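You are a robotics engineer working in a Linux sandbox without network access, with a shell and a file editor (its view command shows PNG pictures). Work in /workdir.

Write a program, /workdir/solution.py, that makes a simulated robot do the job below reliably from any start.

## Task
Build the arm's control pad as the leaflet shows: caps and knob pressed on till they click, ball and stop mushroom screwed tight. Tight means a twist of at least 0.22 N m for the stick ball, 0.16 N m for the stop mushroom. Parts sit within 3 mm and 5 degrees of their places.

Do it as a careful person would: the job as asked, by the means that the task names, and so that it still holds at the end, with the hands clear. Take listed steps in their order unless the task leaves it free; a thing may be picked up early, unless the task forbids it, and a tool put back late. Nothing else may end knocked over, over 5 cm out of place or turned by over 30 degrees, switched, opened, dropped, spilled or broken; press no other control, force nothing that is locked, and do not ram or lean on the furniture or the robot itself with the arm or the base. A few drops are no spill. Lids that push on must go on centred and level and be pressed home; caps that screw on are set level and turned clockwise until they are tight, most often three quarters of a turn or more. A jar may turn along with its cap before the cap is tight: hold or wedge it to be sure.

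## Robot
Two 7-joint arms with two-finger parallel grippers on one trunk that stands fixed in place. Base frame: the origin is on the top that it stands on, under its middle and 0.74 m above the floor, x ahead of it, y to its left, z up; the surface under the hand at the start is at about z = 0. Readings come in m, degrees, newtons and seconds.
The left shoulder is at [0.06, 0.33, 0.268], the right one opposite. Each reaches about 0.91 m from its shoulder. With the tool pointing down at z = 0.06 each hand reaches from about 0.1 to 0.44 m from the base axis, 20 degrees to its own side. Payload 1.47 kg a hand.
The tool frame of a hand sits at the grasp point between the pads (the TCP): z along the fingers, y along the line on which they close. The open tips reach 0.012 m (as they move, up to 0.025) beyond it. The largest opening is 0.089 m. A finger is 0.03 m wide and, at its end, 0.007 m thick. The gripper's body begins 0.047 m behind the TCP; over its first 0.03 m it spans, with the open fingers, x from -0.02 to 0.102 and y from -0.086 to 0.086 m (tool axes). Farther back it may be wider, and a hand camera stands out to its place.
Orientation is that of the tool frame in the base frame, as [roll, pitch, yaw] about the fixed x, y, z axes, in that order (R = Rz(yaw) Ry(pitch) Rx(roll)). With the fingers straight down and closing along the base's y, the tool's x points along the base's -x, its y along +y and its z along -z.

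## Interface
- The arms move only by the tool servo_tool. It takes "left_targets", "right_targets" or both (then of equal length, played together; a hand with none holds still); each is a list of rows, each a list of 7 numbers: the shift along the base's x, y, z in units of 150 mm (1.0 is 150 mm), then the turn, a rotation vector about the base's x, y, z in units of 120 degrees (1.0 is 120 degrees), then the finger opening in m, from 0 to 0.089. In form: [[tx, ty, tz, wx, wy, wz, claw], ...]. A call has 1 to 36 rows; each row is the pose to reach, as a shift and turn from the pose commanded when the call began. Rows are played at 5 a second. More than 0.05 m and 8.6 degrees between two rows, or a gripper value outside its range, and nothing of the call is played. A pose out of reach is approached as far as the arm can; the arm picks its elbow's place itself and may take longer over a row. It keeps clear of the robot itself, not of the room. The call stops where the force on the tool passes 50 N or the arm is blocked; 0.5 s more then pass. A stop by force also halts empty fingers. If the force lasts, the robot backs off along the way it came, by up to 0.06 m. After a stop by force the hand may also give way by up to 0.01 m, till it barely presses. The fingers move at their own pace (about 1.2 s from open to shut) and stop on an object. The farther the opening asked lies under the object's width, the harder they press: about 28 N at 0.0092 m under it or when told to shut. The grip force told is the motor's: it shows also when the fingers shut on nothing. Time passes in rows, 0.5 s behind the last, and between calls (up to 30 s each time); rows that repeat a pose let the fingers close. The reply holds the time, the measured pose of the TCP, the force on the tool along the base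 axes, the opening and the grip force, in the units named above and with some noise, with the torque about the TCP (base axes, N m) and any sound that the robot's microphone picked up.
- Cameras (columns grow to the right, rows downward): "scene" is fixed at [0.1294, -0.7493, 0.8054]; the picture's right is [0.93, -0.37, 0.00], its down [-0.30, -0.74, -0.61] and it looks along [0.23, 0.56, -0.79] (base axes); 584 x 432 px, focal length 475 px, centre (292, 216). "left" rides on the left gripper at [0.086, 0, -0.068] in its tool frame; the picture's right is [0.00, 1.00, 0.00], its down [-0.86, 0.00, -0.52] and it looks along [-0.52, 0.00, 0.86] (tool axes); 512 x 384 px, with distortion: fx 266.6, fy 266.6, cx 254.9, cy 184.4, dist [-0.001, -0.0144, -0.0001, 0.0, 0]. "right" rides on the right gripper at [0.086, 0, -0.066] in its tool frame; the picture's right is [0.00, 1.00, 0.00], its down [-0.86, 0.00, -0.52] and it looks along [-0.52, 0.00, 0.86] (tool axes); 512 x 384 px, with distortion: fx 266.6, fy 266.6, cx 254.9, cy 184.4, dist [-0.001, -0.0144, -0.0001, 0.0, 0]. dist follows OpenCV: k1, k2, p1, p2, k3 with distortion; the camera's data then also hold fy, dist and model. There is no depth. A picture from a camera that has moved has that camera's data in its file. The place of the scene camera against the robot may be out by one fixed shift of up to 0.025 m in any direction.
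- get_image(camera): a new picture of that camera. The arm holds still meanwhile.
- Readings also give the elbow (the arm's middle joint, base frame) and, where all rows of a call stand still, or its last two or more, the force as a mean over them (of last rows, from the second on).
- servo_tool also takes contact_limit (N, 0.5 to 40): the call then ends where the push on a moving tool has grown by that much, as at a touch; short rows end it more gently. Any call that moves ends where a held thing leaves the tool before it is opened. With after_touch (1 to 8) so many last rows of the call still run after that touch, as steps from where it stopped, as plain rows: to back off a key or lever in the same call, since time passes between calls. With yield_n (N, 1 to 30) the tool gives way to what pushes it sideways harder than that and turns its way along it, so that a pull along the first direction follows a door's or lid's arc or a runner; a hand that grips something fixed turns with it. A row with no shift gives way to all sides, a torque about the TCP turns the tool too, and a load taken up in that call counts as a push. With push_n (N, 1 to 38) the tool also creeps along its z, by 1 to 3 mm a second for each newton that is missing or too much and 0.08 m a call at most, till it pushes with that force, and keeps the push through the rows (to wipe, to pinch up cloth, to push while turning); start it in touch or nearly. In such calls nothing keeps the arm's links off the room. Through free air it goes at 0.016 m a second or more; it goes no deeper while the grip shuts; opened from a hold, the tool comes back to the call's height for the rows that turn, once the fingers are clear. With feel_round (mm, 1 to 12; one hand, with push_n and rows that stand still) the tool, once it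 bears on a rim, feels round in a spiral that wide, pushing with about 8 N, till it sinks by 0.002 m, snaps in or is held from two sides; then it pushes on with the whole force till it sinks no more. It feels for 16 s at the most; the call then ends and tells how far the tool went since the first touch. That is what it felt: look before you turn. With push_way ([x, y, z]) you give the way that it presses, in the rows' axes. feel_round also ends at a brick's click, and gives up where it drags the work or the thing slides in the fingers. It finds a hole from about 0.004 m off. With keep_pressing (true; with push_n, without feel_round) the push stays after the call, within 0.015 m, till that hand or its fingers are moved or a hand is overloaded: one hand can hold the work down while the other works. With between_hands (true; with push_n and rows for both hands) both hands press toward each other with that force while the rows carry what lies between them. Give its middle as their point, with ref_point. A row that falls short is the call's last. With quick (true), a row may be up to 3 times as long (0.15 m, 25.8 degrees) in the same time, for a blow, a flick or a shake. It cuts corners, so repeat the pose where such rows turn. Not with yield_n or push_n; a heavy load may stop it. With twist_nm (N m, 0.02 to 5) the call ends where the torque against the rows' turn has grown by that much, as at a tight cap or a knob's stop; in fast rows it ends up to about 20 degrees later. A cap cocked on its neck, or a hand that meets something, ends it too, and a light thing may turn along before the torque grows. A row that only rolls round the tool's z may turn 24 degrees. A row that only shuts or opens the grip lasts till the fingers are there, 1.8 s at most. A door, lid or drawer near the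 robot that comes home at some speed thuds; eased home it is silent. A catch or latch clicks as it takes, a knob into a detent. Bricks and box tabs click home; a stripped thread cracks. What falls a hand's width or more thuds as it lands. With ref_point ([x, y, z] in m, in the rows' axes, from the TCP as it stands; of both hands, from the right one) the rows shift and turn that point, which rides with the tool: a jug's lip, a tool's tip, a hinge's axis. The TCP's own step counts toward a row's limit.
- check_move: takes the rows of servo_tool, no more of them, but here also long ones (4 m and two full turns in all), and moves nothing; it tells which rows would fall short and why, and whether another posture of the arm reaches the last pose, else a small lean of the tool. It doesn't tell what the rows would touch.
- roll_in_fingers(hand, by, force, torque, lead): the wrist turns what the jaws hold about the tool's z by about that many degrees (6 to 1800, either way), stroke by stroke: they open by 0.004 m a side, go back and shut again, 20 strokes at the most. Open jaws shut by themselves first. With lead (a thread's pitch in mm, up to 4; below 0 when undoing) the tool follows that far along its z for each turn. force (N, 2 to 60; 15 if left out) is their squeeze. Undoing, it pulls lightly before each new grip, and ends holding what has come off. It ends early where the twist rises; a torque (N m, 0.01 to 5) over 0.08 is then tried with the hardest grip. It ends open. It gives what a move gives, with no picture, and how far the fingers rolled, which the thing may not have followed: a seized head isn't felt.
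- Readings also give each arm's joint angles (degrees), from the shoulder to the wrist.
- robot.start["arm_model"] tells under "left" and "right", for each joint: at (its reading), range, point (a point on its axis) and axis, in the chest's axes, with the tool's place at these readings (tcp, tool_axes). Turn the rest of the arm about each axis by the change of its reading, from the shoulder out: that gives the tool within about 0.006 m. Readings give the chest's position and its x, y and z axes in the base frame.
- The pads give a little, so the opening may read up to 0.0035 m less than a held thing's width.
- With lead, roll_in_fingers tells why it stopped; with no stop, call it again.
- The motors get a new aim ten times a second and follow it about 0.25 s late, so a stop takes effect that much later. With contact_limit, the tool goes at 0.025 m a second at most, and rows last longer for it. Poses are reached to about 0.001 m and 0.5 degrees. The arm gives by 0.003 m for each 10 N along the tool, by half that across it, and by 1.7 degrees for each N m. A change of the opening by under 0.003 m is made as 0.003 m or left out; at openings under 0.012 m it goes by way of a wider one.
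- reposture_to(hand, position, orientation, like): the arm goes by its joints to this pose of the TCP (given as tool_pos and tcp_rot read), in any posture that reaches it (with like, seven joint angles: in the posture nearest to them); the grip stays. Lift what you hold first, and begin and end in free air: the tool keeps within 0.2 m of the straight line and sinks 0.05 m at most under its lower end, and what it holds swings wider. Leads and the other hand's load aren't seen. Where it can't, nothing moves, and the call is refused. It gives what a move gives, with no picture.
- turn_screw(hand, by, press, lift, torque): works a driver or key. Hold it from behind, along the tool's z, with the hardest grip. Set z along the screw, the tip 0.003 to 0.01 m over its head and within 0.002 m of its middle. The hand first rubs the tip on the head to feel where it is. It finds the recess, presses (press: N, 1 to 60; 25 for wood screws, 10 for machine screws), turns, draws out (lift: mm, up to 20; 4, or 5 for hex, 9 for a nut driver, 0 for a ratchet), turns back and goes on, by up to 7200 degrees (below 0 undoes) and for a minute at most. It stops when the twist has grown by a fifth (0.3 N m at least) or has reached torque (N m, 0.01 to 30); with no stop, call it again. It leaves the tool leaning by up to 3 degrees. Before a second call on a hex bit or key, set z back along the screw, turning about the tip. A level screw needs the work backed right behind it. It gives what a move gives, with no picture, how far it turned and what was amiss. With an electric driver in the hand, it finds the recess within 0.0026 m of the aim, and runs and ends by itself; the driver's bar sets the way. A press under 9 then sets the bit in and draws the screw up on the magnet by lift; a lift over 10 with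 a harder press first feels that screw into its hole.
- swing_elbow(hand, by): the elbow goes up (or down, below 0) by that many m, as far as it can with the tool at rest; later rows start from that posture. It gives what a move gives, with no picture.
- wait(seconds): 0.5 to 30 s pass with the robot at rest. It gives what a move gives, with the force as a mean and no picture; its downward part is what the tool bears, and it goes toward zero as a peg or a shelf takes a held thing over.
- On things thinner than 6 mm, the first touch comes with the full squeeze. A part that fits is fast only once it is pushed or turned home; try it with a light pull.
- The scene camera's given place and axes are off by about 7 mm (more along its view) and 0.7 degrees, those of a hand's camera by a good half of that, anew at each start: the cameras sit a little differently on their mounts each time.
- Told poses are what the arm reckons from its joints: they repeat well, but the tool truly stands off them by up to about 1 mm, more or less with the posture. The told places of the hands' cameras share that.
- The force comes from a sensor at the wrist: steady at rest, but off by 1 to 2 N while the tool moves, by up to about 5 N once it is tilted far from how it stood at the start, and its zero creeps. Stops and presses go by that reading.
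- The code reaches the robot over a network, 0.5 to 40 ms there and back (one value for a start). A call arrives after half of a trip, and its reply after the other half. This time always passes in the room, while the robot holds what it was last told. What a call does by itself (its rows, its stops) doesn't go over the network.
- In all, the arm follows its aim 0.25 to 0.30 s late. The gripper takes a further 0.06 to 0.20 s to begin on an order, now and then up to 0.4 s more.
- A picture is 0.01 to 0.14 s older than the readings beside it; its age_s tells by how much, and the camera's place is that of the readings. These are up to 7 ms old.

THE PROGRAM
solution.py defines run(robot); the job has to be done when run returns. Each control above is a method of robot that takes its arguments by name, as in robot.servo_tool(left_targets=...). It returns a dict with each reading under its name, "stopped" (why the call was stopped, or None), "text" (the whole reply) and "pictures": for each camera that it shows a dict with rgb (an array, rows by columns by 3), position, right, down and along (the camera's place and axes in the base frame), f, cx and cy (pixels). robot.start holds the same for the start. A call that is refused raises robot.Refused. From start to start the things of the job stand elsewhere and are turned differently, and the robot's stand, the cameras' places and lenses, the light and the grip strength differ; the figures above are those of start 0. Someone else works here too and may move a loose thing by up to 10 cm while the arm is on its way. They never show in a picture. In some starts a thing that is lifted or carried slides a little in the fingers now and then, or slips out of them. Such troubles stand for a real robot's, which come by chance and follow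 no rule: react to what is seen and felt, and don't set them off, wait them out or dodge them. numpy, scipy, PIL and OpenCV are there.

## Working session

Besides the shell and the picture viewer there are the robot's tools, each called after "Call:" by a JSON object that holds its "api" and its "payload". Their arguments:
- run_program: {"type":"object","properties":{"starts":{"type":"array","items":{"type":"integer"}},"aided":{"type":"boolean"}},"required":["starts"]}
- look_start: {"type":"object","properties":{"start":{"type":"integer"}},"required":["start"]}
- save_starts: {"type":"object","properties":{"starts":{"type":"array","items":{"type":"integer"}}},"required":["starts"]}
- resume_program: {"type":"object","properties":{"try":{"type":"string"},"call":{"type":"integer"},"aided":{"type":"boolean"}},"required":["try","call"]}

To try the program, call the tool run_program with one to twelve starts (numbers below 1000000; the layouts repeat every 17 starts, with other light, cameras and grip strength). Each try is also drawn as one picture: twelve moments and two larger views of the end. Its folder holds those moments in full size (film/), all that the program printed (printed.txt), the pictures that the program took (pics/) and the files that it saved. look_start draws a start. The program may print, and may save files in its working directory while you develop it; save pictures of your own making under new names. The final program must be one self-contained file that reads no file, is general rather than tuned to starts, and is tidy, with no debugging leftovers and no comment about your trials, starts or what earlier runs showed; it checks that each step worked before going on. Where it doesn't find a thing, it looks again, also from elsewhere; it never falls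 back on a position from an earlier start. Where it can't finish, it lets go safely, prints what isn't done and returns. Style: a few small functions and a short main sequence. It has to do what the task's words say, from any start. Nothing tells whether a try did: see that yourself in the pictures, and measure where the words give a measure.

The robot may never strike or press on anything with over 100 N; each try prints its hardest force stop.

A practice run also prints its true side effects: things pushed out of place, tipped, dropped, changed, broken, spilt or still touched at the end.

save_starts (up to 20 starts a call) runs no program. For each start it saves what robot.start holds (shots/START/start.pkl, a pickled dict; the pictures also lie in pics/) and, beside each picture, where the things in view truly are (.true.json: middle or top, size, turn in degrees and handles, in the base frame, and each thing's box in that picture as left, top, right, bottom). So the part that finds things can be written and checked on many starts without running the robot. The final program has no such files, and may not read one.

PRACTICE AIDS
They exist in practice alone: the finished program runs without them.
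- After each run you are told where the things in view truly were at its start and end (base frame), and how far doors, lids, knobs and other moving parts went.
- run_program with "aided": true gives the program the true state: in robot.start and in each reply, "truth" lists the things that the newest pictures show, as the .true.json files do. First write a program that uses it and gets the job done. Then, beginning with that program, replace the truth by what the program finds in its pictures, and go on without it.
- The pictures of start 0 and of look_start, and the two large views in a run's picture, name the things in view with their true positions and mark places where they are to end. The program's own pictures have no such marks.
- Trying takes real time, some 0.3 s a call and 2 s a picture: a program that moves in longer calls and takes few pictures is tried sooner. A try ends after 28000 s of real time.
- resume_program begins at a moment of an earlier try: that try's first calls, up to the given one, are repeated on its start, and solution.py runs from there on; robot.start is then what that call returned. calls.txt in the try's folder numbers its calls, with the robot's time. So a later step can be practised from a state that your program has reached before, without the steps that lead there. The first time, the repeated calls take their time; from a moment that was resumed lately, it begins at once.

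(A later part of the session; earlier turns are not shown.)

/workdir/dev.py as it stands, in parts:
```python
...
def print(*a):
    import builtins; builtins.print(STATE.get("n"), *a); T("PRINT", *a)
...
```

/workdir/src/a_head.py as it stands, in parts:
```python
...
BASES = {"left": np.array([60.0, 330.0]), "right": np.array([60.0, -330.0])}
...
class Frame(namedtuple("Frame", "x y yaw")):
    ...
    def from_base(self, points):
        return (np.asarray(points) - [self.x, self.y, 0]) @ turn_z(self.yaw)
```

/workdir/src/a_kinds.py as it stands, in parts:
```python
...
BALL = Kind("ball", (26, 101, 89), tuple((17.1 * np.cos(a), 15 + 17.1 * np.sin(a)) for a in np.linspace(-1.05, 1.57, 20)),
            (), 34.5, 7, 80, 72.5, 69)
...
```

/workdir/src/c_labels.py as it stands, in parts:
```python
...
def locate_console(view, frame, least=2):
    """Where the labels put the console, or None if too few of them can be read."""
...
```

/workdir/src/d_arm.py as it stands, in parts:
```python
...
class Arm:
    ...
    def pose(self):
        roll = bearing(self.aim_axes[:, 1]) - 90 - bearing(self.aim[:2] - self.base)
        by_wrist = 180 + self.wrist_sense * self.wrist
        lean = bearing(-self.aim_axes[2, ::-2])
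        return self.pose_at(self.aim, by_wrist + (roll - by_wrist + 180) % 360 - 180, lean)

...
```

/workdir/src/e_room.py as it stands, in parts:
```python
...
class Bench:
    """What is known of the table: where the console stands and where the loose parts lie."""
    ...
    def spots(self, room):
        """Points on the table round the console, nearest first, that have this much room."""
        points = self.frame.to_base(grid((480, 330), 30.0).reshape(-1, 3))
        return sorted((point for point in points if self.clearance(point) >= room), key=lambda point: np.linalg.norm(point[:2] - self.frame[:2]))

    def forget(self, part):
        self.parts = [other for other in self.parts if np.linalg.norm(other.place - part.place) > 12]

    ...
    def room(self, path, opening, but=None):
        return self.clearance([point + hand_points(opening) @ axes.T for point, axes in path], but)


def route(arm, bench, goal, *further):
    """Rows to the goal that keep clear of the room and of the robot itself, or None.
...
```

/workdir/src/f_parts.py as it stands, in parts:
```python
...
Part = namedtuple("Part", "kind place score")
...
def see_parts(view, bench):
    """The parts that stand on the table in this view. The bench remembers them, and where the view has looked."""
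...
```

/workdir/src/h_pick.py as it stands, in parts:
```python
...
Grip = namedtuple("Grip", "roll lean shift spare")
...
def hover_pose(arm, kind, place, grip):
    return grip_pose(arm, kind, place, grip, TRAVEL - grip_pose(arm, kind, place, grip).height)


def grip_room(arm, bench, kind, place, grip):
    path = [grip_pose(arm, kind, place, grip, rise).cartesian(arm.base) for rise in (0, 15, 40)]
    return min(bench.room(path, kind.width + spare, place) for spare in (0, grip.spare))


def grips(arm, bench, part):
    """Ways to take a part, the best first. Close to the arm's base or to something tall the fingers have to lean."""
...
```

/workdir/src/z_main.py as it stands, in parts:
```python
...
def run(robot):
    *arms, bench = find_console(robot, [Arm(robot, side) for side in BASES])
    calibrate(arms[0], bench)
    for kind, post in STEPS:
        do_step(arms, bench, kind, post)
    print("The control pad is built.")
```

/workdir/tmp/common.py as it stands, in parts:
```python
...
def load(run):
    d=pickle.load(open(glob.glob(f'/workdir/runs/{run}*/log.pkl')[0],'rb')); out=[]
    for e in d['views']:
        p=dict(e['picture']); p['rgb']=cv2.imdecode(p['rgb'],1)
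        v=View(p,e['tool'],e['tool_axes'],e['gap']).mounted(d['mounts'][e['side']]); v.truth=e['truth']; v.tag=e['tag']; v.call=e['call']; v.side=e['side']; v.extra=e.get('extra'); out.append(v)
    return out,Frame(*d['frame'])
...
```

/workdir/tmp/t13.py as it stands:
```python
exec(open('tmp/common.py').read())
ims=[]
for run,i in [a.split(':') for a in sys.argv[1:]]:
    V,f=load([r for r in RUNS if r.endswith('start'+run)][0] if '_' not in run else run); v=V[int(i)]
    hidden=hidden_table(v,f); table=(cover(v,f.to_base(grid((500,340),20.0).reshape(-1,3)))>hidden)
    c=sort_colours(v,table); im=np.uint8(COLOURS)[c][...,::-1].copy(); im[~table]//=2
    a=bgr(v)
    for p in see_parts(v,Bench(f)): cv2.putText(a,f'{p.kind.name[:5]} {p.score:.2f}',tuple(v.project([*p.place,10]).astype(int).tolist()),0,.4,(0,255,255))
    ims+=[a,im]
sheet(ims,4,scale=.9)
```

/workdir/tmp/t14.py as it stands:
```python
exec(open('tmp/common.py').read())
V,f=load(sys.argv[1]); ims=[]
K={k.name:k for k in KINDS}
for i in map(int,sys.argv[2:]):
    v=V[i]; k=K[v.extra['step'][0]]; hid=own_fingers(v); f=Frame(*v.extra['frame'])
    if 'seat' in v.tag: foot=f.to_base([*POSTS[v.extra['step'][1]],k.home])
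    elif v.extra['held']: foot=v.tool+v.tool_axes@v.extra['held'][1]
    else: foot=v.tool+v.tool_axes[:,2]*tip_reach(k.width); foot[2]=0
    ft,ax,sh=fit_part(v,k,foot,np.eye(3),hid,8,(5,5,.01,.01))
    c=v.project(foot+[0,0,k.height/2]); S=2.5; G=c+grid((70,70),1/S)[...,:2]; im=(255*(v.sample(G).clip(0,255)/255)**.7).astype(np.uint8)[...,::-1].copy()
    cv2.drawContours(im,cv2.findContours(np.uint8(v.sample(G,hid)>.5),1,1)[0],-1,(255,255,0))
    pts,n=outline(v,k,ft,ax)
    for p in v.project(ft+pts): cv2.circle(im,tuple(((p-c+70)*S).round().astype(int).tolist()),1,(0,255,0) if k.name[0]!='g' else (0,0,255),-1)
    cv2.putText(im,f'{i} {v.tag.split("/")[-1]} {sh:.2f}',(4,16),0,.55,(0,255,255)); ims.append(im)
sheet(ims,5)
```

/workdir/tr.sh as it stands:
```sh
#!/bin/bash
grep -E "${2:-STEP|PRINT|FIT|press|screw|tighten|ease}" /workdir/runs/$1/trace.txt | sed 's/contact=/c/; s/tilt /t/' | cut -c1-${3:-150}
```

```bash
cd /workdir; ./tr.sh 031_start16 "STEP|PRINT|FIT|press|screw|tighten|ease|slip_on.*touch" 140 | sed 's/slip_on\/ease_down/ease/' | head -150
```

```text
==== STEP knob SPEED [293.07 -62.92 -46.34]
   FIT fetch/take knob shift(tool) [-0.09  0.91 -0.  ] in tool [ 0.26  0.18 29.8 ] t0.0 share 0.92
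   FIT check_hold knob shift(tool) [-0.09 -0.03 -0.  ] in tool [ 0.17  0.15 29.8 ] t0.4 share 1.0
79 124 r ease F [-62.3  50.4  51.2] f [-0.1 -0.1  0.6] tz 0.01 g 22.1 t0.1  
80 126 r ease F [-62.1  50.2  49.2] f [-0.1 -0.1  0.7] tz -0.01 g 22.1 t0.1  
81 127 r ease F [-62.3  50.8  48.4] f [-0.7 -0.8  0.5] tz 0.0 g 22.1 t0.2  
82 128 r ease F [-62.6  50.6  46.1] f [-0.2 -0.3  0.5] tz -0.01 g 22.1 t0.1  
84 130 r ease F [-62.4  50.6  42.7] f [-0.4 -0.3  0.3] tz 0.0 g 22.1 t0.1  
85 132 r press F [-62.7  51.3  41. ] f [-0.   4.  11.6] tz 0.0 g 22.1 t0.1 push_n=12  
86 135 r press F [-63.   51.3  37.4] f [ 0.8  7.8 18.6] tz 0.0 g 22.1 t0.1 push_n=20  
87 137 r press F [-63.2  50.9  31.1] f [ 0.1 11.9 26.6] tz 0.01 g 22.1 t0.0 push_n=28  heard: snap 
88 138 r press F [-63.2  50.8  31.1] f [-3.1 -2.4 -2. ] tz 0.02 g 22.1 t0.1 push_n=2  
   FIT check_seat knob shift(tool) [-0.19 -0.03  0.  ] in tool [  0.07  -0.32 100.8 ] t0.0 share 1.0
==== STEP collar STOP [293.07 -63.04 -46.29]
   FIT fetch/take collar shift(tool) [ 0.39  0.34 -0.  ] in tool [ 0.5   0.18 25.5 ] t0.0 share 0.72
   FIT check_hold collar shift(tool) [ 0.08 -0.08 -0.  ] in tool [ 0.58  0.11 25.5 ] t0.2 share 0.85
115 172 r ease F [111.8  35.4  48.5] f [ 0.4 -0.1  0.3] tz 0.01 g 46.4 t0.1  
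116 174 r ease F [112.1  35.   46.5] f [0.7 0.4 0.3] tz -0.01 g 46.4 t0.1  
117 175 r ease F [112.1  35.1  45.2] f [ 0.8 -0.1  0.5] tz -0.01 g 46.4 t0.1  
118 176 r ease F [112.2  35.   43.9] f [ 0.4 -0.1  0.2] tz 0.0 g 46.4 t0.1  
120 179 r ease F [112.2  35.1  36.2] f [0.3 0.1 0.7] tz 0.0 g 46.4 t0.1  
   FIT check_seat collar shift(tool) [-0.65 -0.43  0.  ] in tool [  0.28  -0.12 104.1 ] t0.0 share 0.83
==== STEP mushroom STOP [293.15 -62.87 -46.36]
   FIT fetch/take mushroom shift(tool) [-0.62 -0.36  0.11] in tool [ 1.73 -0.02 35.85] t0.0 share 0.59
   FIT fetch/take mushroom shift(tool) [-0.1  -0.08 -0.  ] in tool [-0.49  0.06 36.5 ] t0.0 share 1.0
   FIT check_hold mushroom shift(tool) [ 0.12 -0.04 -0.  ] in tool [-0.36  0.02 36.5 ] t0.6 share 0.87
165 245 r ease F [111.8  34.8  59.3] f [0.3 0.1 0.7] tz 0.0 g 38.7 t0.2  
166 246 r ease F [112.2  35.   58.6] f [-0.1  0.6  1. ] tz -0.01 g 38.7 t0.3  
167 247 r ease F [112.3  34.9  56.4] f [-0.2  0.5  0.5] tz 0.0 g 38.7 t0.3  
168 248 r ease F [112.1  35.   55.1] f [0.  0.1 0.7] tz 0.0 g 38.7 t0.3  
169 249 r ease F [112.4  35.   53.8] f [-0.5  0.1  0.5] tz 0.0 g 38.7 t0.3  
170 326 r screw F [112.8  31.1  48.8] f [-0.1 -0.3  0.7] tz 0.0 g 57.6 t0.2 hand=right by=1440 force=15 torque=0.12 lead=1.25 the twist at t
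171 327 r screw F [112.1  34.5  48.7] f [-0.5 -0.2  1. ] tz -0.01 g 51.5 t0.2  
172 328 r screw/tighten F [112.   34.3  48.6] f [-0.5 -0.1  1.1] tz -0.01 g 51.5 t0.2  
173 330 r screw/tighten/grip F [114.2  32.3  48.8] f [0.  6.4 3.2] tz -0.02 g 39.0 t0.6  
174 330 r screw/tighten F [114.2  32.2  48.8] f [0.4 6.7 3.4] tz 0.26 g 39.0 t0.5  
175 332 r screw/tighten F [114.2  32.2  48.8] f [0.5 6.5 3.2] tz 0.24 g 39.0 t0.5  
176 334 r screw/tighten/grip F [114.3  32.2  48.8] f [-0.6 -0.2  1. ] tz 0.01 g 51.8 t0.5  
   FIT check_seat mushroom shift(tool) [0.   0.14 0.  ] in tool [-1.22  3.45 90.7 ] t0.0 share 0.85
==== STEP dust disc MOVE [292.06 -64.41 -47.08]
   FIT fetch/take dust disc shift(tool) [-0.06  0.45  0.  ] in tool [-0.23  0.04 28.3 ] t0.0 share 0.9
   FIT check_hold dust disc shift(tool) [-0.1   0.11  0.  ] in tool [-0.32  0.15 28.3 ] t0.4 share 1.0
203 368 r ease F [-84.9 -23.4  69.9] f [-0.5  0.1  0.9] tz 0.0 g 22.1 t0.2  
204 369 r ease F [-84.5 -23.3  67.8] f [-0.6 -0.3  0.8] tz 0.0 g 22.1 t0.2  
205 370 r ease F [-84.7 -23.4  67. ] f [-0.5 -0.1  0.5] tz 0.0 g 22.1 t0.2  
207 378 r ease F [-85.1 -23.2  36.8] f [-0.5  0.2  1. ] tz -0.01 g 22.1 t0.2  
   FIT check_seat dust disc shift(tool) [0.47 0.34 0.  ] in tool [  0.14  -0.43 104.9 ] t0.0 share 0.95
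==== STEP sleeve MOVE [292.22 -64.57 -47.14]
   FIT fetch/take sleeve shift(tool) [-0.33  0.43  0.06] in tool [ 0.71  0.05 33.39] t0.0 share 0.74
   FIT fetch/take sleeve shift(tool) [-0.1   0.64 -0.  ] in tool [-0.85  0.15 33.4 ] t0.0 share 0.87
   FIT check_hold sleeve shift(tool) [ 1.02 -0.67  0.01] in tool [ 0.18 -0.52 33.4 ] t0.4 share 0.4
PRINT sleeve for MOVE: the sleeve has moved in the fingers
   FIT fetch/take sleeve shift(tool) [-0.61  0.09  0.  ] in tool [-0.88  0.16 33.1 ] t0.0 share 0.73
   FIT check_hold sleeve shift(tool) [ 0.38 -0.19 -0.  ] in tool [-0.5  -0.04 33.1 ] t0.4 share 0.67
274 470 r ease F [-85.2 -23.3  70.2] f [-0.2 -0.2  1.2] tz -0.01 g 16.0 t0.2  
275 471 r ease F [-85.4 -22.9  67.7] f [-0.5 -0.1  0.8] tz 0.0 g 16.0 t0.2  
276 472 r ease F [-85.3 -22.9  66.7] f [-0.4 -0.3  1.1] tz 0.0 g 16.0 t0.2  
278 478 r ease F [-85.2 -23.2  48.3] f [-0.5 -0.3  0.8] tz 0.0 g 16.0 t0.2  
   FIT check_seat sleeve shift(tool) [ 1.03 -0.18  0.  ] in tool [ 0.52 -0.32 91.6 ] t0.0 share 0.53
==== STEP ball MOVE [292.36 -64.61 -47.12]
   FIT fetch/take ball shift(tool) [0.71 0.24 0.  ] in tool [ 0.81  0.15 31.4 ] t0.0 share 0.95
   FIT check_hold ball shift(tool) [-0.38  0.01 -0.  ] in tool [ 0.44  0.16 31.4 ] t0.5 share 1.0
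305 508 r ease F [-84.5 -23.   79.3] f [-0.4 -0.3  0.9] tz 0.0 g 33.9 t0.2  
306 509 r ease F [-84.7 -23.2  78.1] f [-0.2  0.1  1.1] tz 0.0 g 33.9 t0.2  
307 510 r ease F [-84.8 -23.   77.2] f [-0.3  0.1  1.2] tz 0.0 g 33.9 t0.2  
308 511 r ease F [-84.9 -23.   75.2] f [-0.3  0.1  1. ] tz 0.0 g 33.9 t0.2  
309 513 r ease F [-84.8 -23.3  73.6] f [-0.1  0.1  0.6] tz 0.01 g 33.9 t0.2  
310 514 r ease F [-84.5 -23.5  72.5] f [0.4 0.4 0.6] tz 0.01 g 33.9 t0.2  
311 578 r screw F [-85.  -23.6  69.5] f [-0.3 -0.4  0.9] tz 0.0 g 50.6 t0.1 hand=right by=1440 force=15 torque=0.12 lead=1.0  time_s: 578.3
312 582 r screw F [-85.1 -22.3  69.5] f [ 0.1 -0.3  1.3] tz -0.01 g 46.4 t0.0  
313 598 r screw F [-84.6 -23.6  69.3] f [-0.1 -0.6  1.2] tz 0.0 g 50.6 t0.1 hand=right by=1440 force=15 torque=0.12 lead=1.0 the twist at th
314 601 r screw F [-85.2 -22.7  69.4] f [ 0.2 -0.2  1.2] tz 0.0 g 46.4 t0.2  
315 602 r screw/tighten F [-85.1 -22.6  69.5] f [ 0.3 -0.3  1.2] tz 0.0 g 46.4 t0.2  
316 604 r screw/tighten/grip F [-84.6 -22.8  69.5] f [ 0.6 -0.2  1.1] tz -0.04 g 34.6 t0.2  
317 604 r screw/tighten F [-84.5 -22.8  69.5] f [0.6 0.1 1.3] tz 0.2 g 34.6 t0.2  
318 606 r screw/tighten F [-84.5 -22.8  69.5] f [0.1 0.1 1.6] tz 0.1 g 34.6 t0.2  
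319 606 r screw/tighten F [-84.5 -22.8  69.5] f [0.6 0.2 0.8] tz 0.31 g 34.6 t0.2  
320 608 r screw/tighten F [-84.5 -22.8  69.5] f [ 0.6 -0.2  0.9] tz 0.12 g 34.6 t0.2  
321 608 r screw/tighten F [-84.5 -22.8  69.5] f [0.4 0.4 1. ] tz 0.25 g 34.6 t0.2  
322 610 r screw/tighten F [-84.5 -22.9  69.5] f [0.1 0.3 1.3] tz 0.2 g 34.6 t0.2  
323 610 r screw/tighten F [-84.5 -22.9  69.5] f [0.7 0.1 1.2] tz 0.27 g 34.6 t0.2  
324 612 r screw/tighten F [-84.5 -22.9  69.5] f [0.1 0.6 2. ] tz 0.15 g 34.6 t0.2  
325 612 r screw/tighten F [-84.5 -22.9  69.4] f [0.3 0.6 1.5] tz 0.23 g 34.6 t0.2  
326 614 r screw/tighten F [-84.4 -23.   69.4] f [-0.   0.1  1. ] tz 0.12 g 34.6 t0.2  
327 614 r screw/tighten F [-84.4 -23.   69.4] f [ 0.1 -0.3  1.4] tz 0.18 g 34.6 t0.2  
328 616 r screw/tighten F [-84.4 -23.   69.4] f [ 0.5 -0.5  1.3] tz 0.04 g 34.6 t0.2  
329 616 r screw/tighten F [-84.4 -23.   69.4] f [0.2 0.6 1.3] tz 0.12 g 33.9 t0.2  
330 618 r screw/tighten F [-84.4 -23.   69.4] f [ 0.3 -0.1  1. ] tz 0.05 g 33.9 t0.2  
331 618 r screw/tighten F [-84.3 -23.   69.3] f [ 0.3 -0.1  0.9] tz 0.09 g 33.6 t0.2  
332 620 r screw/tighten F [-84.3 -23.   69.3] f [0.1 0.1 1.1] tz 0.03 g 33.6 t0.2  
333 620 r screw/tighten F [-84.4 -23.1  69.2] f [ 0.5 -0.1  1.2] tz 0.24 g 33.6 t0.2  
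334 622 r screw/tighten F [-84.4 -23.1  69.2] f [ 0.2 -0.1  1.2] tz 0.16 g 33.6 t0.2  
335 622 r screw/tighten F [-84.4 -23.2  69.2] f [0.3 0.2 1.3] tz 0.33 g 33.3 t0.2  
336 624 r screw/tighten F [-84.4 -23.2  69.2] f [0.  0.  1.3] tz 0.15 g 33.3 t0.2  
337 624 r screw/tighten F [-84.4 -23.2  69.1] f [ 0.4 -0.4  1. ] tz 0.3 g 33.6 t0.2  
338 626 r screw/tighten F [-84.4 -23.2  69.1] f [ 0.6 -1.3  1.1] tz 0.16 g 33.6 t0.2  
339 626 r screw/tighten F [-84.4 -23.2  69.1] f [0.5 0.1 1.3] tz 0.4 g 33.6 t0.2  
340 628 r screw/tighten F [-84.4 -23.2  69.1] f [0.4 0.2 1.5] tz 0.2 g 33.6 t0.2  
341 628 r screw/tighten F [-84.4 -23.3  69.1] f [0.5 0.4 1.7] tz 0.42 g 33.6 t0.2  
342 630 r screw/tighten F [-84.4 -23.3  69.1] f [ 0.4 -1.9  1.2] tz 0.18 g 33.6 t0.2  
343 630 r screw/tighten F [-84.6 -23.4  69. ] f [ 0.6 -0.9  1.3] tz 0.46 g 33.6 t0.2  
344 632 r screw/tighten F [-84.6 -23.4  69. ] f [ 0.  -1.5  1.3] tz 0.25 g 33.6 t0.2  
345 632 r screw/tighten F [-84.6 -23.4  68.8] f [ 0.3 -0.6  1.2] tz 0.4 g 33.9 t0.2  
346 633 r screw/tighten F [-84.6 -23.4  68.8] f [-0.1  2.2  3.1] tz 0.21 g 33.9 t0.2  
347 634 r screw/tighten F [-84.5 -23.4  68.8] f [ 0.3 -0.9  1.1] tz 0.37 g 33.9 t0.2  
348 635 r screw/tighten F [-84.5 -23.4  68.8] f [ 0.7 -1.5  1.1] tz 0.12 g 34.6 t0.2  
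349 637 r screw/tighten F [-84.8 -23.5  68.8] f [-2.4 -0.5  0.9] tz 0.21 g 34.6 t0.3  
350 638 r screw/tighten F [-84.9 -23.6  68.8] f [-2.5 -0.3  1. ] tz 0.19 g 34.6 t0.2  
351 639 r screw/tighten F [-84.2 -23.4  68.8] f [-0.8 -0.1  1.3] tz 0.25 g 34.6 t0.1  
352 640 r screw/tighten F [-84.2 -23.4  68.8] f [-1.  -1.6  1.3] tz 0.16 g 34.6 t0.1  
353 641 r screw/tighten F [-84.1 -23.4  68.9] f [-0.  -0.4  1.1] tz 0.26 g 34.6 t0.2  
354 642 r screw/tighten F [-84.1 -23.3  68.9] f [0.3 0.9 1.2] tz 0.21 g 34.6 t0.1  
355 643 r screw/tighten F [-84.3 -23.3  69. ] f [ 0.2 -1.3  1.2] tz 0.23 g 34.6 t0.1  
356 644 r screw/tighten F [-84.2 -23.4  69. ] f [ 0.4 -2.   1.1] tz 0.15 g 34.6 t0.1  
357 645 r screw/tighten F [-84.4 -23.5  69.1] f [ 0.3 -0.5  1.2] tz 0.18 g 34.6 t0.1  
358 646 r screw/tighten F [-84.4 -23.5  69.1] f [0.4 1.  1.2] tz 0.08 g 34.6 t0.1  
359 647 r screw/tighten F [-84.6 -23.5  69.3] f [ 0.  -0.4  1.1] tz 0.12 g 33.9 t0.1  
360 648 r screw/tighten F [-84.6 -23.5  69.3] f [-0.4 -0.9  1.2] tz 0.06 g 33.9 t0.1  
361 649 r screw/tighten F [-84.6 -23.5  69.3] f [-0.6 -1.   1.1] tz 0.13 g 33.6 t0.1  
362 650 r screw/tighten F [-84.5 -23.6  69.3] f [-0.6 -0.2  1.2] tz 0.1 g 33.6 t0.1  
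363 651 r screw/tighten F [-84.6 -23.5  69.3] f [-0.6 -1.1  1.1] tz 0.22 g 33.6 t0.1  
364 652 r screw/tighten F [-84.6 -23.6  69.3] f [-1.5 -3.3  0.9] tz 0.12 g 33.6 t0.1  
365 653 r screw/tighten F [-84.7 -23.5  69.3] f [-0.4 -0.7  1.2] tz 0.47 g 33.6 t0.1  
366 654 r screw/tighten F [-84.7 -23.5  69.3] f [-1.3 -3.7  0.5] tz 0.15 g 33.6 t0.1  
367 655 r screw/tighten F [-84.9 -23.4  69.3] f [-0.4 -0.8  0.7] tz 0.43 g 33.9 t0.1  
368 656 r screw/tighten F [-84.9 -23.5  69.3] f [-1.5 -2.8  0.6] tz 0.17 g 33.9 t0.2  
369 657 r screw/tighten F [-84.4 -23.6  69.3] f [ 0.3 -1.1  1.1] tz 0.34 g 33.9 t0.2  
370 658 r screw/tighten F [-84.3 -23.6  69.3] f [ 0.4 -2.8  1.1] tz 0.15 g 33.9 t0.1  
371 659 r screw/tighten F [-84.8 -23.7  69.4] f [-0.   0.   1.1] tz 0.4 g 34.6 t0.1  
372 660 r screw/tighten F [-84.8 -23.7  69.4] f [-1.2 -2.1  1.1] tz 0.19 g 34.6 t0.2  
373 661 r screw/tighten F [-84.9 -23.6  69.4] f [ 0.  -0.4  1.1] tz 0.35 g 34.6 t0.1  
374 662 r screw/tighten F [-84.8 -23.7  69.4] f [0.8 1.3 1.2] tz 0.19 g 34.6 t0.2  
375 663 r screw/tighten F [-84.9 -23.6  69.5] f [ 0.  -0.1  0.9] tz 0.31 g 34.6 t0.2  
376 664 r screw/tighten F [-84.8 -23.6  69.5] f [-1.9 -2.9  0.9] tz 0.04 g 34.6 t0.2  
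377 666 r screw/tighten/grip F [-84.9 -23.6  69.4] f [-0.3 -0.4  1.3] tz -0.01 g 46.1 t0.2  
378 678 r screw F [-84.7 -23.7  69.3] f [-0.4 -0.7  1.1] tz 0.0 g 50.9 t0.2 hand=right by=1440 force=15 torque=0.12 lead=1.0 the twist at th
379 682 r screw F [-84.8 -22.8  69.2] f [ 0.6 -0.1  1.2] tz -0.02 g 46.1 t0.2  
380 683 r screw/tighten F [-84.8 -22.8  69.2] f [ 0.6 -0.1  1.1] tz -0.01 g 46.1 t0.2  
381 684 r screw/tighten/grip F [-84.5 -22.8  69.3] f [0.1 1.2 2.2] tz 0.0 g 34.6 t0.3  
382 685 r screw/tighten F [-84.5 -22.7  69.3] f [0.8 0.9 1. ] tz 0.44 g 34.6 t0.2  
383 686 r screw/tighten F [-84.6 -22.8  69.3] f [0.5 0.9 1.2] tz 0.17 g 34.6 t0.1  
384 687 r screw/tighten F [-84.5 -22.7  69.3] f [0.9 0.6 1. ] tz 0.32 g 34.6 t0.1  
385 688 r screw/tighten F [-84.4 -22.8  69.3] f [0.6 0.3 0.9] tz 0.16 g 34.6 t0.1  
386 689 r screw/tighten F [-84.4 -22.8  69.3] f [0.7 0.2 1. ] tz 0.18 g 33.9 t0.1  
387 690 r screw/tighten F [-84.4 -22.8  69.3] f [ 0.7 -0.1  1. ] tz 0.02 g 33.9 t0.1  
388 691 r screw/tighten F [-84.5 -22.9  69.2] f [ 0.4 -0.   0.8] tz 0.2 g 33.6 t0.1  
389 692 r screw/tighten F [-84.5 -22.9  69.2] f [ 0.4 -0.4  0.9] tz 0.07 g 33.6 t0.1  
390 693 r screw/tighten F [-84.5 -23.   69.1] f [ 0.  -0.3  0.9] tz 0.37 g 33.6 t0.1  
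391 694 r screw/tighten F [-84.5 -23.   69.1] f [-0.4  0.1  0.9] tz 0.21 g 33.6 t0.1  
392 695 r screw/tighten F [-84.5 -22.9  69. ] f [0.5 0.4 1.1] tz 0.45 g 33.6 t0.1  
```

View /workdir/runs/031_start16/film.png

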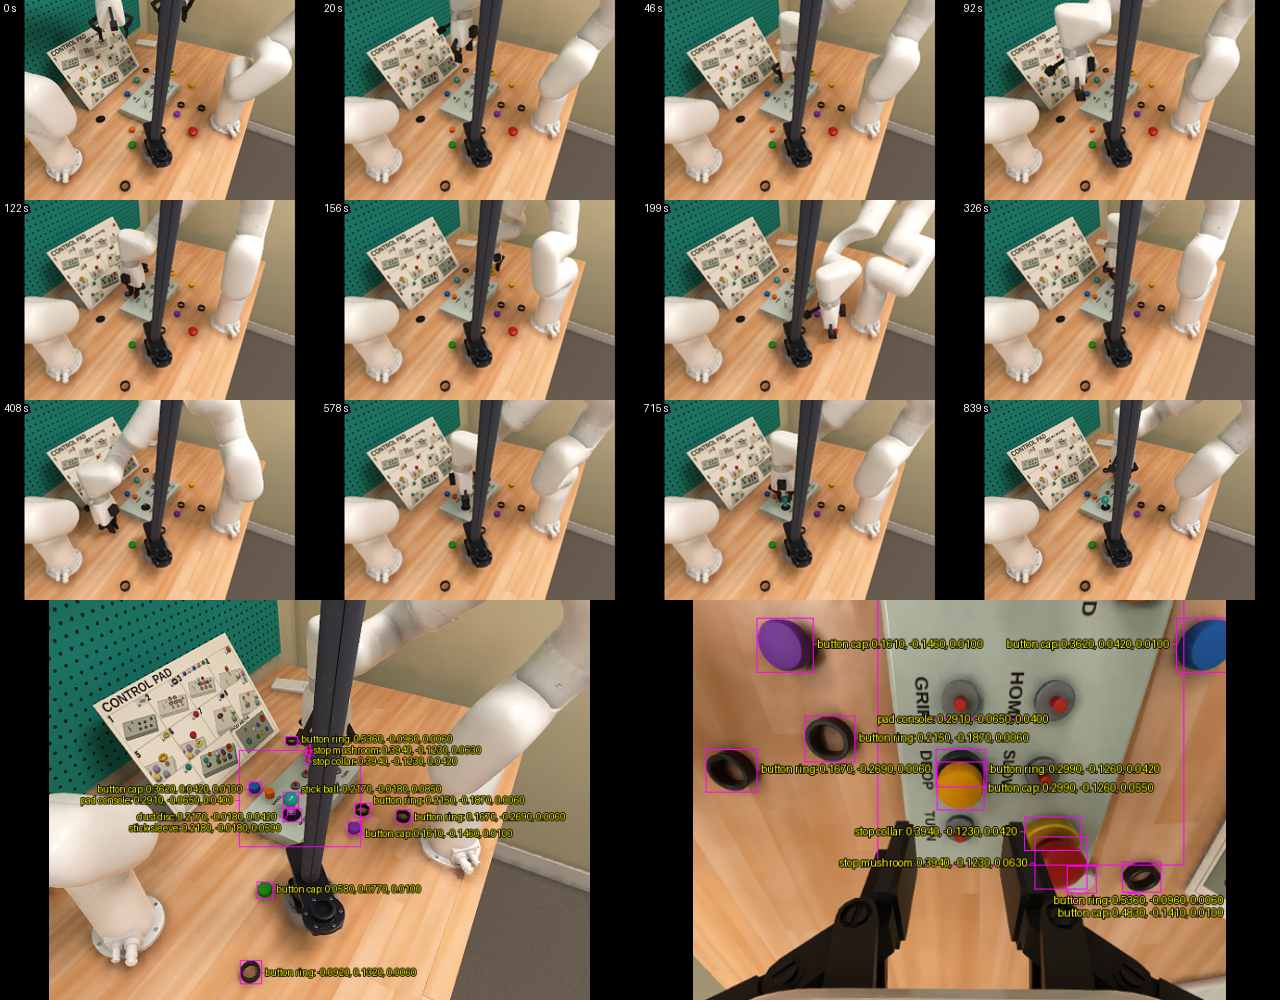

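```bash
cd /workdir && ./tr.sh 031_start1 . 170 | awk '/STEP ball/{f=1} f' | tail -42; ./tr.sh 031_start1 "press|PRINT|LOOK.*seen_again" | head -24;  ./tr.sh 031_start3 . | grep -B7 -A6 "did not shut"; for s in 1 3 6; do ./tr.sh 031_start$s "LOOK.*(take$|go_over)|FIT.*sleeve" | grep -B1 FIT | grep LOOK | awk '{printf $3" "}'; echo; done
```

```text
==== STEP ball MOVE [ 354.64  193.69 -134.08]
416 681 l fetch/hover T [ 200.9 -204.7  139.8] f [ 0.4 -0.3  0.7] tz 0.02 g 56.9 t20.0  
417 682 l take/seen_again/look T [ 200.9 -204.4  139.9] f [ 0.4 -0.5  0.7] tz 0.03 g 56.9 t20.0  
418 LOOK 70 fetch/take/seen_again
419 686 l fetch/take T [ 194.9 -230.    66.9] f [ 0.3 -0.1  0.8] tz 0.01 g 56.9 t20.2  
420 687 l take/seen_again/look T [ 194.8 -229.9   66.8] f [ 0.2 -0.2  0.7] tz 0.02 g 56.9 t20.0  
421 LOOK 71 fetch/take/seen_again
422 691 l fetch/take T [ 194.6 -229.9   64.4] f [ 0.  -0.3  0.6] tz 0.02 g 56.9 t20.1 c5  
PRINT ball for MOVE: the fingers met something beside the ball
423 692 l recover/lift T [ 199.2 -203.4  140. ] f [ 0.2 -0.2  0.5] tz 0.01 g 56.9 t19.9  
425 694 l fetch/hover T [ 232.3 -234.6  140.2] f [-0.  -0.4  0.4] tz 0.03 g 56.9 t20.0  
426 695 l take/seen_again/look T [ 232.3 -234.6  140.2] f [-0.2 -0.3  0.4] tz 0.02 g 56.9 t20.0  
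427 LOOK 72 fetch/take/seen_again
428 699 l fetch/take T [ 209.5 -247.2   66.7] f [-0.7 -0.4 -0.3] tz 0.02 g 56.9 t20.1  
429 700 l take/seen_again/look T [ 209.8 -247.2   66.8] f [-0.1 -0.3  0.4] tz 0.02 g 56.9 t19.9  
430 LOOK 73 fetch/take/seen_again
431 705 l fetch/take T [ 198.6 -254.8   29.4] f [-0.1 -0.3  0.3] tz 0.02 g 56.9 t20.0 c5  
432 706 l fetch/take/grip T [ 198.7 -254.8   29.4] f [-0.2 -0.4  0.6] tz 0.03 g 34.3 t20.0  
433 707 l fetch/take/look T [ 198.7 -254.8   29.4] f [-0.2 -0.3  0.5] tz 0.02 g 34.3 t20.0  
434 LOOK 74 fetch/take
   FIT fetch/take ball shift(tool) [ 0.95  0.54 -0.34] in tool [ 3.3   0.2  30.09] t0.0 share 0.88
435 708 l fetch/take/lift F [ 227.5 -238.5  110.7] f [ 0.1 -0.3  0.4] tz 0.01 g 34.3 t20.0  
PRINT ball for MOVE: there is no free spot for the ball
PRINT ~~~~~^^^^^^^^^^^^^^^^^^^^^^^^^^
  File "solution.py", line 978, in recover
    set_down(arm, bench, near)
    ~~~~~~~~^^^^^^^^^^^^^^^^^^
  File "solution.py", line 829, in set_down
    raise Trouble(f"there is no free spot for the {kind.name}")
<run_path>.Trouble: there is no free spot for the ball
44 LOOK 9 fetch/take/seen_again
47 LOOK 10 fetch/take/seen_again
72 112 l press F [-62.8  50.9  40.9] f [-0.2  4.3 11.5] tz -0.02 g 22.1 t0.4 push_n=12  
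73 114 l press F [-63.4  51.1  34.4] f [ 0.7  7.1 16.8] tz -0.01 g 22.1 t0.5 push_n=20  
74 117 l press F [-63.4  51.   31. ] f [ 2.8 11.3 26.9] tz -0.05 g 21.6 t0.2 push_n=28  
PRINT knob for SPEED: the knob does not click
85 LOOK 13 fetch/take/seen_again
88 LOOK 14 fetch/take/seen_again
113 169 l press F [-62.5  50.6  41. ] f [ 2.1  3.3 11.7] tz 0.0 g 21.6 t0.2 push_n=12  
114 171 l press F [-63.3  50.6  33.4] f [ 1.2  6.  16.1] tz 0.02 g 21.6 t0.1 push_n=20  heard: snap 
115 172 l press F [-63.3  50.6  33.3] f [-2.6 -1.5 -0.7] tz 0.01 g 21.6 t0.2 push_n=2  
123 LOOK 18 fetch/take/seen_again
126 LOOK 19 fetch/take/seen_again
PRINT collar for STOP: the collar or a neighbour is not where it was seen
139 LOOK 22 fetch/take/seen_again
142 LOOK 23 fetch/take/seen_again
PRINT collar for STOP: the collar or a neighbour is not where it was seen
159 LOOK 27 fetch/take/seen_again
162 LOOK 28 fetch/take/seen_again
PRINT collar for STOP: the collar or a neighbour is not where it was seen
213 LOOK 39 fetch/take/seen_again
216 LOOK 40 fetch/take/seen_again
244 LOOK 44 fetch/take/seen_again
247 LOOK 45 fetch/take/seen_again
135 LOOK 23 fetch/take/seen_again
136 195 r fetch/take T [ -32.6 -176.2   36. ] f [0.3 0.3 0.5] tz 0.0 g 61.5 t10.0 c5  
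137 196 r fetch/take/grip T [ -32.6 -176.2   35.8] f [-0.   0.4  0.6] tz 0.0 g 24.9 t10.0  
138 198 r fetch/take/look T [ -32.6 -176.2   35.8] f [-0.1  0.2  0.6] tz 0.0 g 24.9 t10.0  
139 LOOK 24 fetch/take
   FIT fetch/take mushroom shift(tool) [-4.77 -0.99  0.84] in tool [-2.53 -0.98 36.8 ] t0.0 share 0.21
140 199 r fetch/take/grip T [ -32.5 -176.2   35.8] f [-0.1  0.3  0.5] tz 0.0 g 61.5 t10.0  
PRINT mushroom for STOP: the fingers did not shut on the mushroom
141 200 r recover/lift T [ -39.  -158.1  140.3] f [0.1 0.4 0.5] tz -0.01 g 61.5 t9.8  
143 202 r fetch/hover T [ -38.9 -158.4  139.9] f [-0.3  0.3  0.4] tz 0.0 g 61.5 t10.0  
144 203 r take/seen_again/look T [ -38.9 -158.4  139.9] f [-0.3  0.3  0.4] tz -0.01 g 61.5 t10.0  
145 LOOK 25 fetch/take/seen_again
PRINT mushroom for STOP: the mushroom or a neighbour is not where it was seen
147 211 r fetch/hover T [  34.7 -119.7  139.9] f [-0.1 -0.3  0.7] tz -0.01 g 61.5 t10.1  
59 60 63 64 67 68 
49 50 53 54 57 58 61 62 65 66 69 70 
42 43 46 47 50 51 
```

```bash
cd /workdir && python3 tmp/t13.py 031_start1:19 031_start1:23 && cp tmp/a.png tmp/b.png && python3 tmp/t14.py 031_start3 49 50 53 54 57 && cp tmp/a.png tmp/c.png && python3 tmp/t14.py 031_start6 42 43 46 47 51 && python3 -c "
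import cv2,numpy as np
a,b,c=[cv2.imread(f'tmp/{x}.png') for x in 'abc']; cv2.imwrite('tmp/a.png',np.vstack([c,a,cv2.resize(b,(a.shape[1],b.shape[0]))]))"; cat > tmp/t16.py <<'E'
exec(open('tmp/common.py').read())
V,f=load('031_start1'); b=Bench(f)
for v in V:
    if v.tag.endswith(('calibrate','search','seen_again')): see_parts(v,b)
print([(p.kind.name,p.place.round(),round(float(p.score),2)) for p in b.parts])
for r in (75,60,45): print(r,[f.from_base(s)[:2].round() for s in b.spots(r) if 220<np.linalg.norm(s[:2]-BASES['left'])<620 and f.from_base(s)[1]>-240].__len__())
E
python3 tmp/t16.py
```

```text
[('white cap', array([ 84., 162.]), 1.38), ('ball', array([ 36., 236.]), 0.69), ('green cap', array([554., 289.]), 0.69), ('ring', array([227., 272.]), 0.54), ('ring', array([451., 372.]), 0.5), ('dust disc', array([613., 378.]), 0.44), ('sleeve', array([543., 388.]), 0.64), ('purple cap', array([175., 361.]), 0.38), ('mushroom', array([190., -21.]), 0.32), ('mushroom', array([110.,  10.]), 0.27), ('sleeve', array([210.,  63.]), 0.43), ('ring', array([328., -43.]), 0.26), ('ring', array([65., 78.]), 0.22), ('blue cap', array([466., 111.]), 0.16), ('amber cap', array([ 170., -165.]), 0.14), ('collar', array([ 93., -85.]), 0.13), ('ring', array([302., 469.]), 0.05), ('knob', array([229., -22.]), 0.02), ('knob', array([524., 354.]), 0.02)]
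75 62
60 88
45 115
```

View /workdir/tmp/a.png

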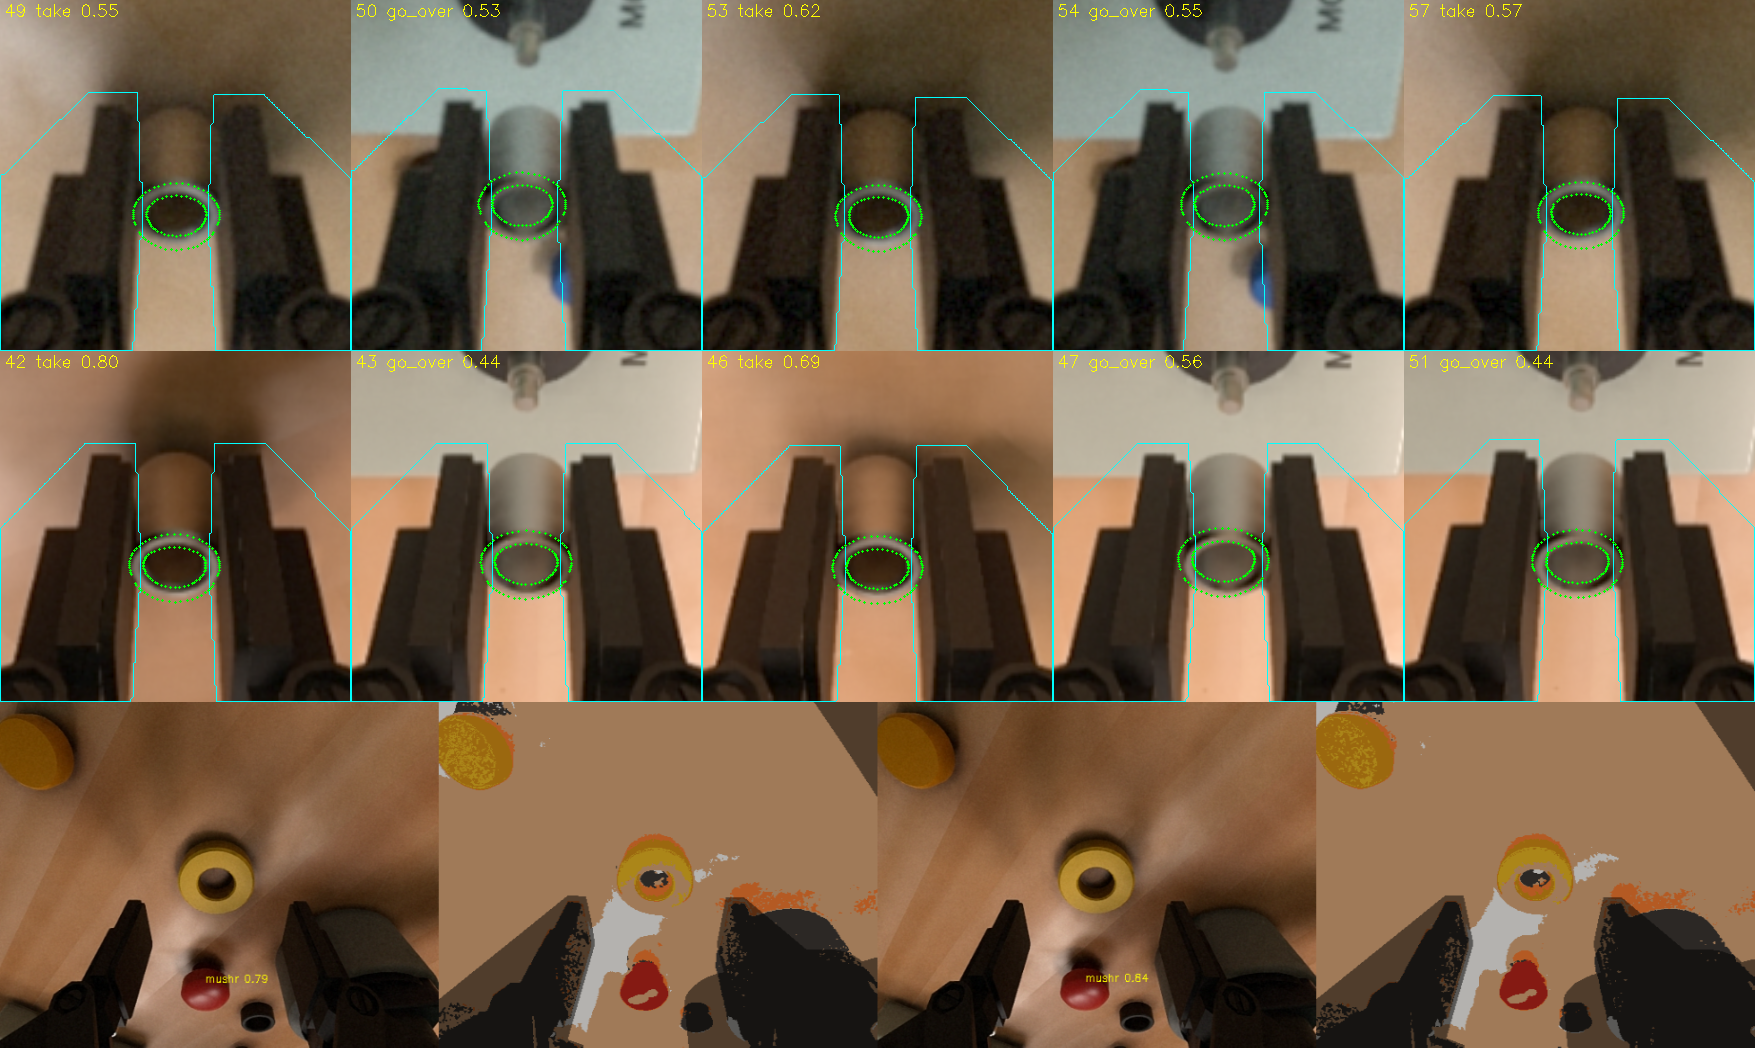

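```bash
cd /workdir && cat >> tmp/t16.py <<'E'
class A(Arm):
    def __init__(s,side): s.side=side; s.base=BASES[side]; s.wrist_sense=1
    def reaches(s,p): return True
a=A('left'); v=V[74]; a.aim_axes=v.tool_axes; a.aim=v.tool+v.tool_axes[:,2]*(140-v.tool[2])/v.tool_axes[2,2]; a.at=a.aim; a.wrist=0; a.opening=19; print(a.pose())
b.forget(Part(BALL,np.array([36,236]),1))
grip=Grip(round(a.pose().roll,-1),20,0,22)
spots=[spot[:2] for spot in b.spots(75) if 220 < np.linalg.norm(spot[:2] - a.base) < 620 and b.frame.from_base(spot)[1] > -240]
for spot in sorted(spots, key=lambda spot: np.linalg.norm(spot - a.at[:2]) + np.linalg.norm(spot - b.frame[:2]))[:40:3]:
    g=hover_pose(a,BALL,spot,grip); print(f.from_base([*spot,0]).round(),round(grip_room(a,b,BALL,spot,grip)),np.array(g).round(),route(a,b,g) is not None, round(b.room([(a.aim,a.aim_axes)],19)))
E
python3 tmp/t16.py | tail -15; ./tr.sh 031_start6 "FIT|PRINT|STEP" | cut -c1-130
```

```text
Pose(radius=np.float64(145.47271988050616), azimuth=np.float64(-104.44218043013339), height=np.float64(140.0), roll=np.float64(180.01058470412738), lean=np.float64(20.00011218809142))
[-240. -150.    0.] 45 [429.  22. 140. 180.  20.] False 33
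[-270. -120.    0.] 44 [469.  20. 140. 180.  20.] False 33
[480.  30.   0.] -40 [551. -92. 140. 180.  20.] True 33
[-300.  -90.    0.] 37 [509.  18. 140. 180.  20.] False 33
[360. 210.   0.] 51 [623. -70. 140. 180.  20.] False 33
[-300. -210.    0.] 109 [467.  33. 140. 180.  20.] False 33
[-330.  -90.    0.] 47 [536.  20. 140. 180.  20.] False 33
[-330. -150.    0.] 83 [513.  26. 140. 180.  20.] False 33
[420. 210.   0.] 41 [652. -75. 140. 180.  20.] False 33
[-360.  -90.    0.] 64 [563.  21. 140. 180.  20.] False 33
[-360.  -30.    0.] 39 [591.  15. 140. 180.  20.] False 33
[-360. -180.    0.] 129 [532.  31. 140. 180.  20.] False 33
[-390. -120.    0.] 100 [579.  25. 140. 180.  20.] False 33
[-390.  -30.    0.] 53 [617.  17. 140. 180.  20.] False 33
==== STEP knob SPEED [ 348.66  110.69 -134.76]
   FIT fetch/take knob shift(tool) [-0.23  0.51  0.04] in tool [ 0.64  0.07 30.27] t0.0 share 0.93
   FIT fetch/take knob shift(tool) [-0.31  0.29  0.  ] in tool [-0.49  0.03 30.3 ] t0.0 share 0.91
   FIT check_hold knob shift(tool) [-0.11  0.04  0.  ] in tool [-0.59  0.07 30.3 ] t0.5 share 1.0
   FIT check_seat knob shift(tool) [ 0.05  0.11 -0.  ] in tool [ -0.56  -0.79 100.01] t0.0 share 1.0
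==== STEP collar STOP [ 348.68  110.66 -134.72]
   FIT fetch/take collar shift(tool) [-0.09 -0.55  0.  ] in tool [ 0.17  0.19 26.1 ] t0.0 share 0.67
   FIT check_hold collar shift(tool) [ 0.04 -0.07  0.  ] in tool [ 0.21  0.13 26.1 ] t0.5 share 0.93
   FIT check_seat collar shift(tool) [ 0.1  -0.17 -0.  ] in tool [  0.41   0.11 104.8 ] t0.0 share 0.88
==== STEP mushroom STOP [ 348.75  110.51 -134.82]
   FIT fetch/take mushroom shift(tool) [-0.33 -0.1  -0.  ] in tool [-0.55  0.11 36.7 ] t0.0 share 0.9
   FIT check_hold mushroom shift(tool) [0.14 0.04 0.  ] in tool [-0.41  0.15 36.7 ] t0.6 share 0.81
   FIT check_seat mushroom shift(tool) [0.02 0.22 0.  ] in tool [-0.11 -0.03 90.  ] t0.0 share 0.9
==== STEP dust disc MOVE [ 348.63  110.49 -134.85]
   FIT fetch/take dust disc shift(tool) [-0.26 -0.34  0.  ] in tool [-0.08 -0.03 28.7 ] t0.0 share 1.0
PRINT > servo_tool ['heard: thud', 'stopped in row 6 (left hand): the held thing left the tool; the commanded pose is now the meas
PRINT dust disc for MOVE: the left arm was stopped on its way (stopped in row 6 (left hand): the held thing left the tool; the com
   FIT fetch/take dust disc shift(tool) [-0.12  0.68  0.  ] in tool [ 0.67  0.07 28.4 ] t0.0 share 1.0
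   FIT check_hold dust disc shift(tool) [ 0.1   0.01 -0.  ] in tool [ 0.77  0.08 28.4 ] t0.3 share 0.91
   FIT check_seat dust disc shift(tool) [0.04 0.33 0.  ] in tool [  0.54   0.14 104.1 ] t0.0 share 0.95
==== STEP sleeve MOVE [ 348.02  111.17 -134.98]
   FIT fetch/take sleeve shift(tool) [-0.27 -0.23  0.  ] in tool [ 0.07 -0.08 33.  ] t0.0 share 0.76
   FIT check_hold sleeve shift(tool) [ 1.29  0.35 -0.  ] in tool [ 1.36  0.28 33.  ] t0.3 share 0.43
PRINT sleeve for MOVE: the sleeve has moved in the fingers
   FIT fetch/take sleeve shift(tool) [ 0.31 -0.1  -0.  ] in tool [-0.63  0.1  33.7 ] t0.0 share 0.72
   FIT check_hold sleeve shift(tool) [ 1.38 -0.82 -0.  ] in tool [ 0.75 -0.72 33.7 ] t0.2 share 0.49
PRINT sleeve for MOVE: the sleeve has moved in the fingers
   FIT fetch/take sleeve shift(tool) [-0.44  0.51  0.  ] in tool [-0.83  0.09 33.  ] t0.0 share 0.79
   FIT check_hold sleeve shift(tool) [ 1.36 -0.92 -0.  ] in tool [ 0.54 -0.83 33.  ] t0.2 share 0.56
PRINT sleeve for MOVE: the sleeve has moved in the fingers
PRINT > servo_tool ['heard: thud', 'stopped in row 15 (left hand): the held thing left the tool; the commanded pose is now the mea
PRINT ^^^^^^^^^^^^^^^
```

```bash
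cd /workdir && cat > tmp/t17.py <<'E'
exec(open('tmp/common.py').read())
import cProfile,pstats
V,f=load('031_start1'); b=Bench(f); b.unseen=b.spots(15); print(len(b.unseen))
class A(Arm):
    def __init__(s,side): s.side=side; s.base=BASES[side]; s.wrist_sense=1
def go():
    for v in V[:12]: see_parts(v,b); locate_console(v,f)
    for p in b.parts[:6]: next(grips(A('left'),b,p),None)
cProfile.run('go()','/tmp/p'); pstats.Stats('/tmp/p').sort_stats('cumtime').print_stats(22)
E
python3 tmp/t17.py | grep -v '^$' | cut -c1-130 | tail -24
```

```text
   List reduced from 378 to 22 due to restriction <22>
   ncalls  tottime  percall  cumtime  percall filename:lineno(function)
        1    0.000    0.000   26.891   26.891 {built-in method builtins.exec}
        1    0.000    0.000   26.891   26.891 <string>:1(<module>)
        1    0.000    0.000   26.891   26.891 /workdir/tmp/t17.py:6(go)
       12    0.017    0.001   15.589    1.299 <string>:645(see_parts)
       24    0.000    0.000   13.257    0.552 <string>:659(distinct)
       33    0.001    0.000   13.239    0.401 {built-in method builtins.sorted}
       60    0.002    0.000   13.239    0.221 <string>:651(<genexpr>)
      209    0.091    0.000   13.233    0.063 <string>:622(see_kind)
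       24    0.351    0.015    9.200    0.383 <string>:609(pale_tops)
       64    0.000    0.000    6.019    0.094 {built-in method builtins.next}
       12    0.011    0.001    6.019    0.502 <string>:751(grips)
      510    0.006    0.000    5.761    0.011 <string>:746(grip_room)
    13759    5.429    0.000    5.760    0.000 <string>:123(project)
2718/1698    0.005    0.000    5.498    0.003 {built-in method builtins.min}
     1530    0.005    0.000    5.495    0.004 <string>:748(<genexpr>)
     1020    0.096    0.000    5.490    0.005 <string>:436(room)
       12    0.000    0.000    5.282    0.440 <string>:237(locate_console)
        2    0.006    0.003    4.323    2.161 <string>:216(search_labels)
      151    0.302    0.002    4.095    0.027 <string>:187(ink)
     3060    0.937    0.000    4.064    0.001 <string>:392(hand_points)
       24    3.977    0.166    3.977    0.166 {filter2D}
       91    0.040    0.000    3.307    0.036 <string>:526(fit_part)
```

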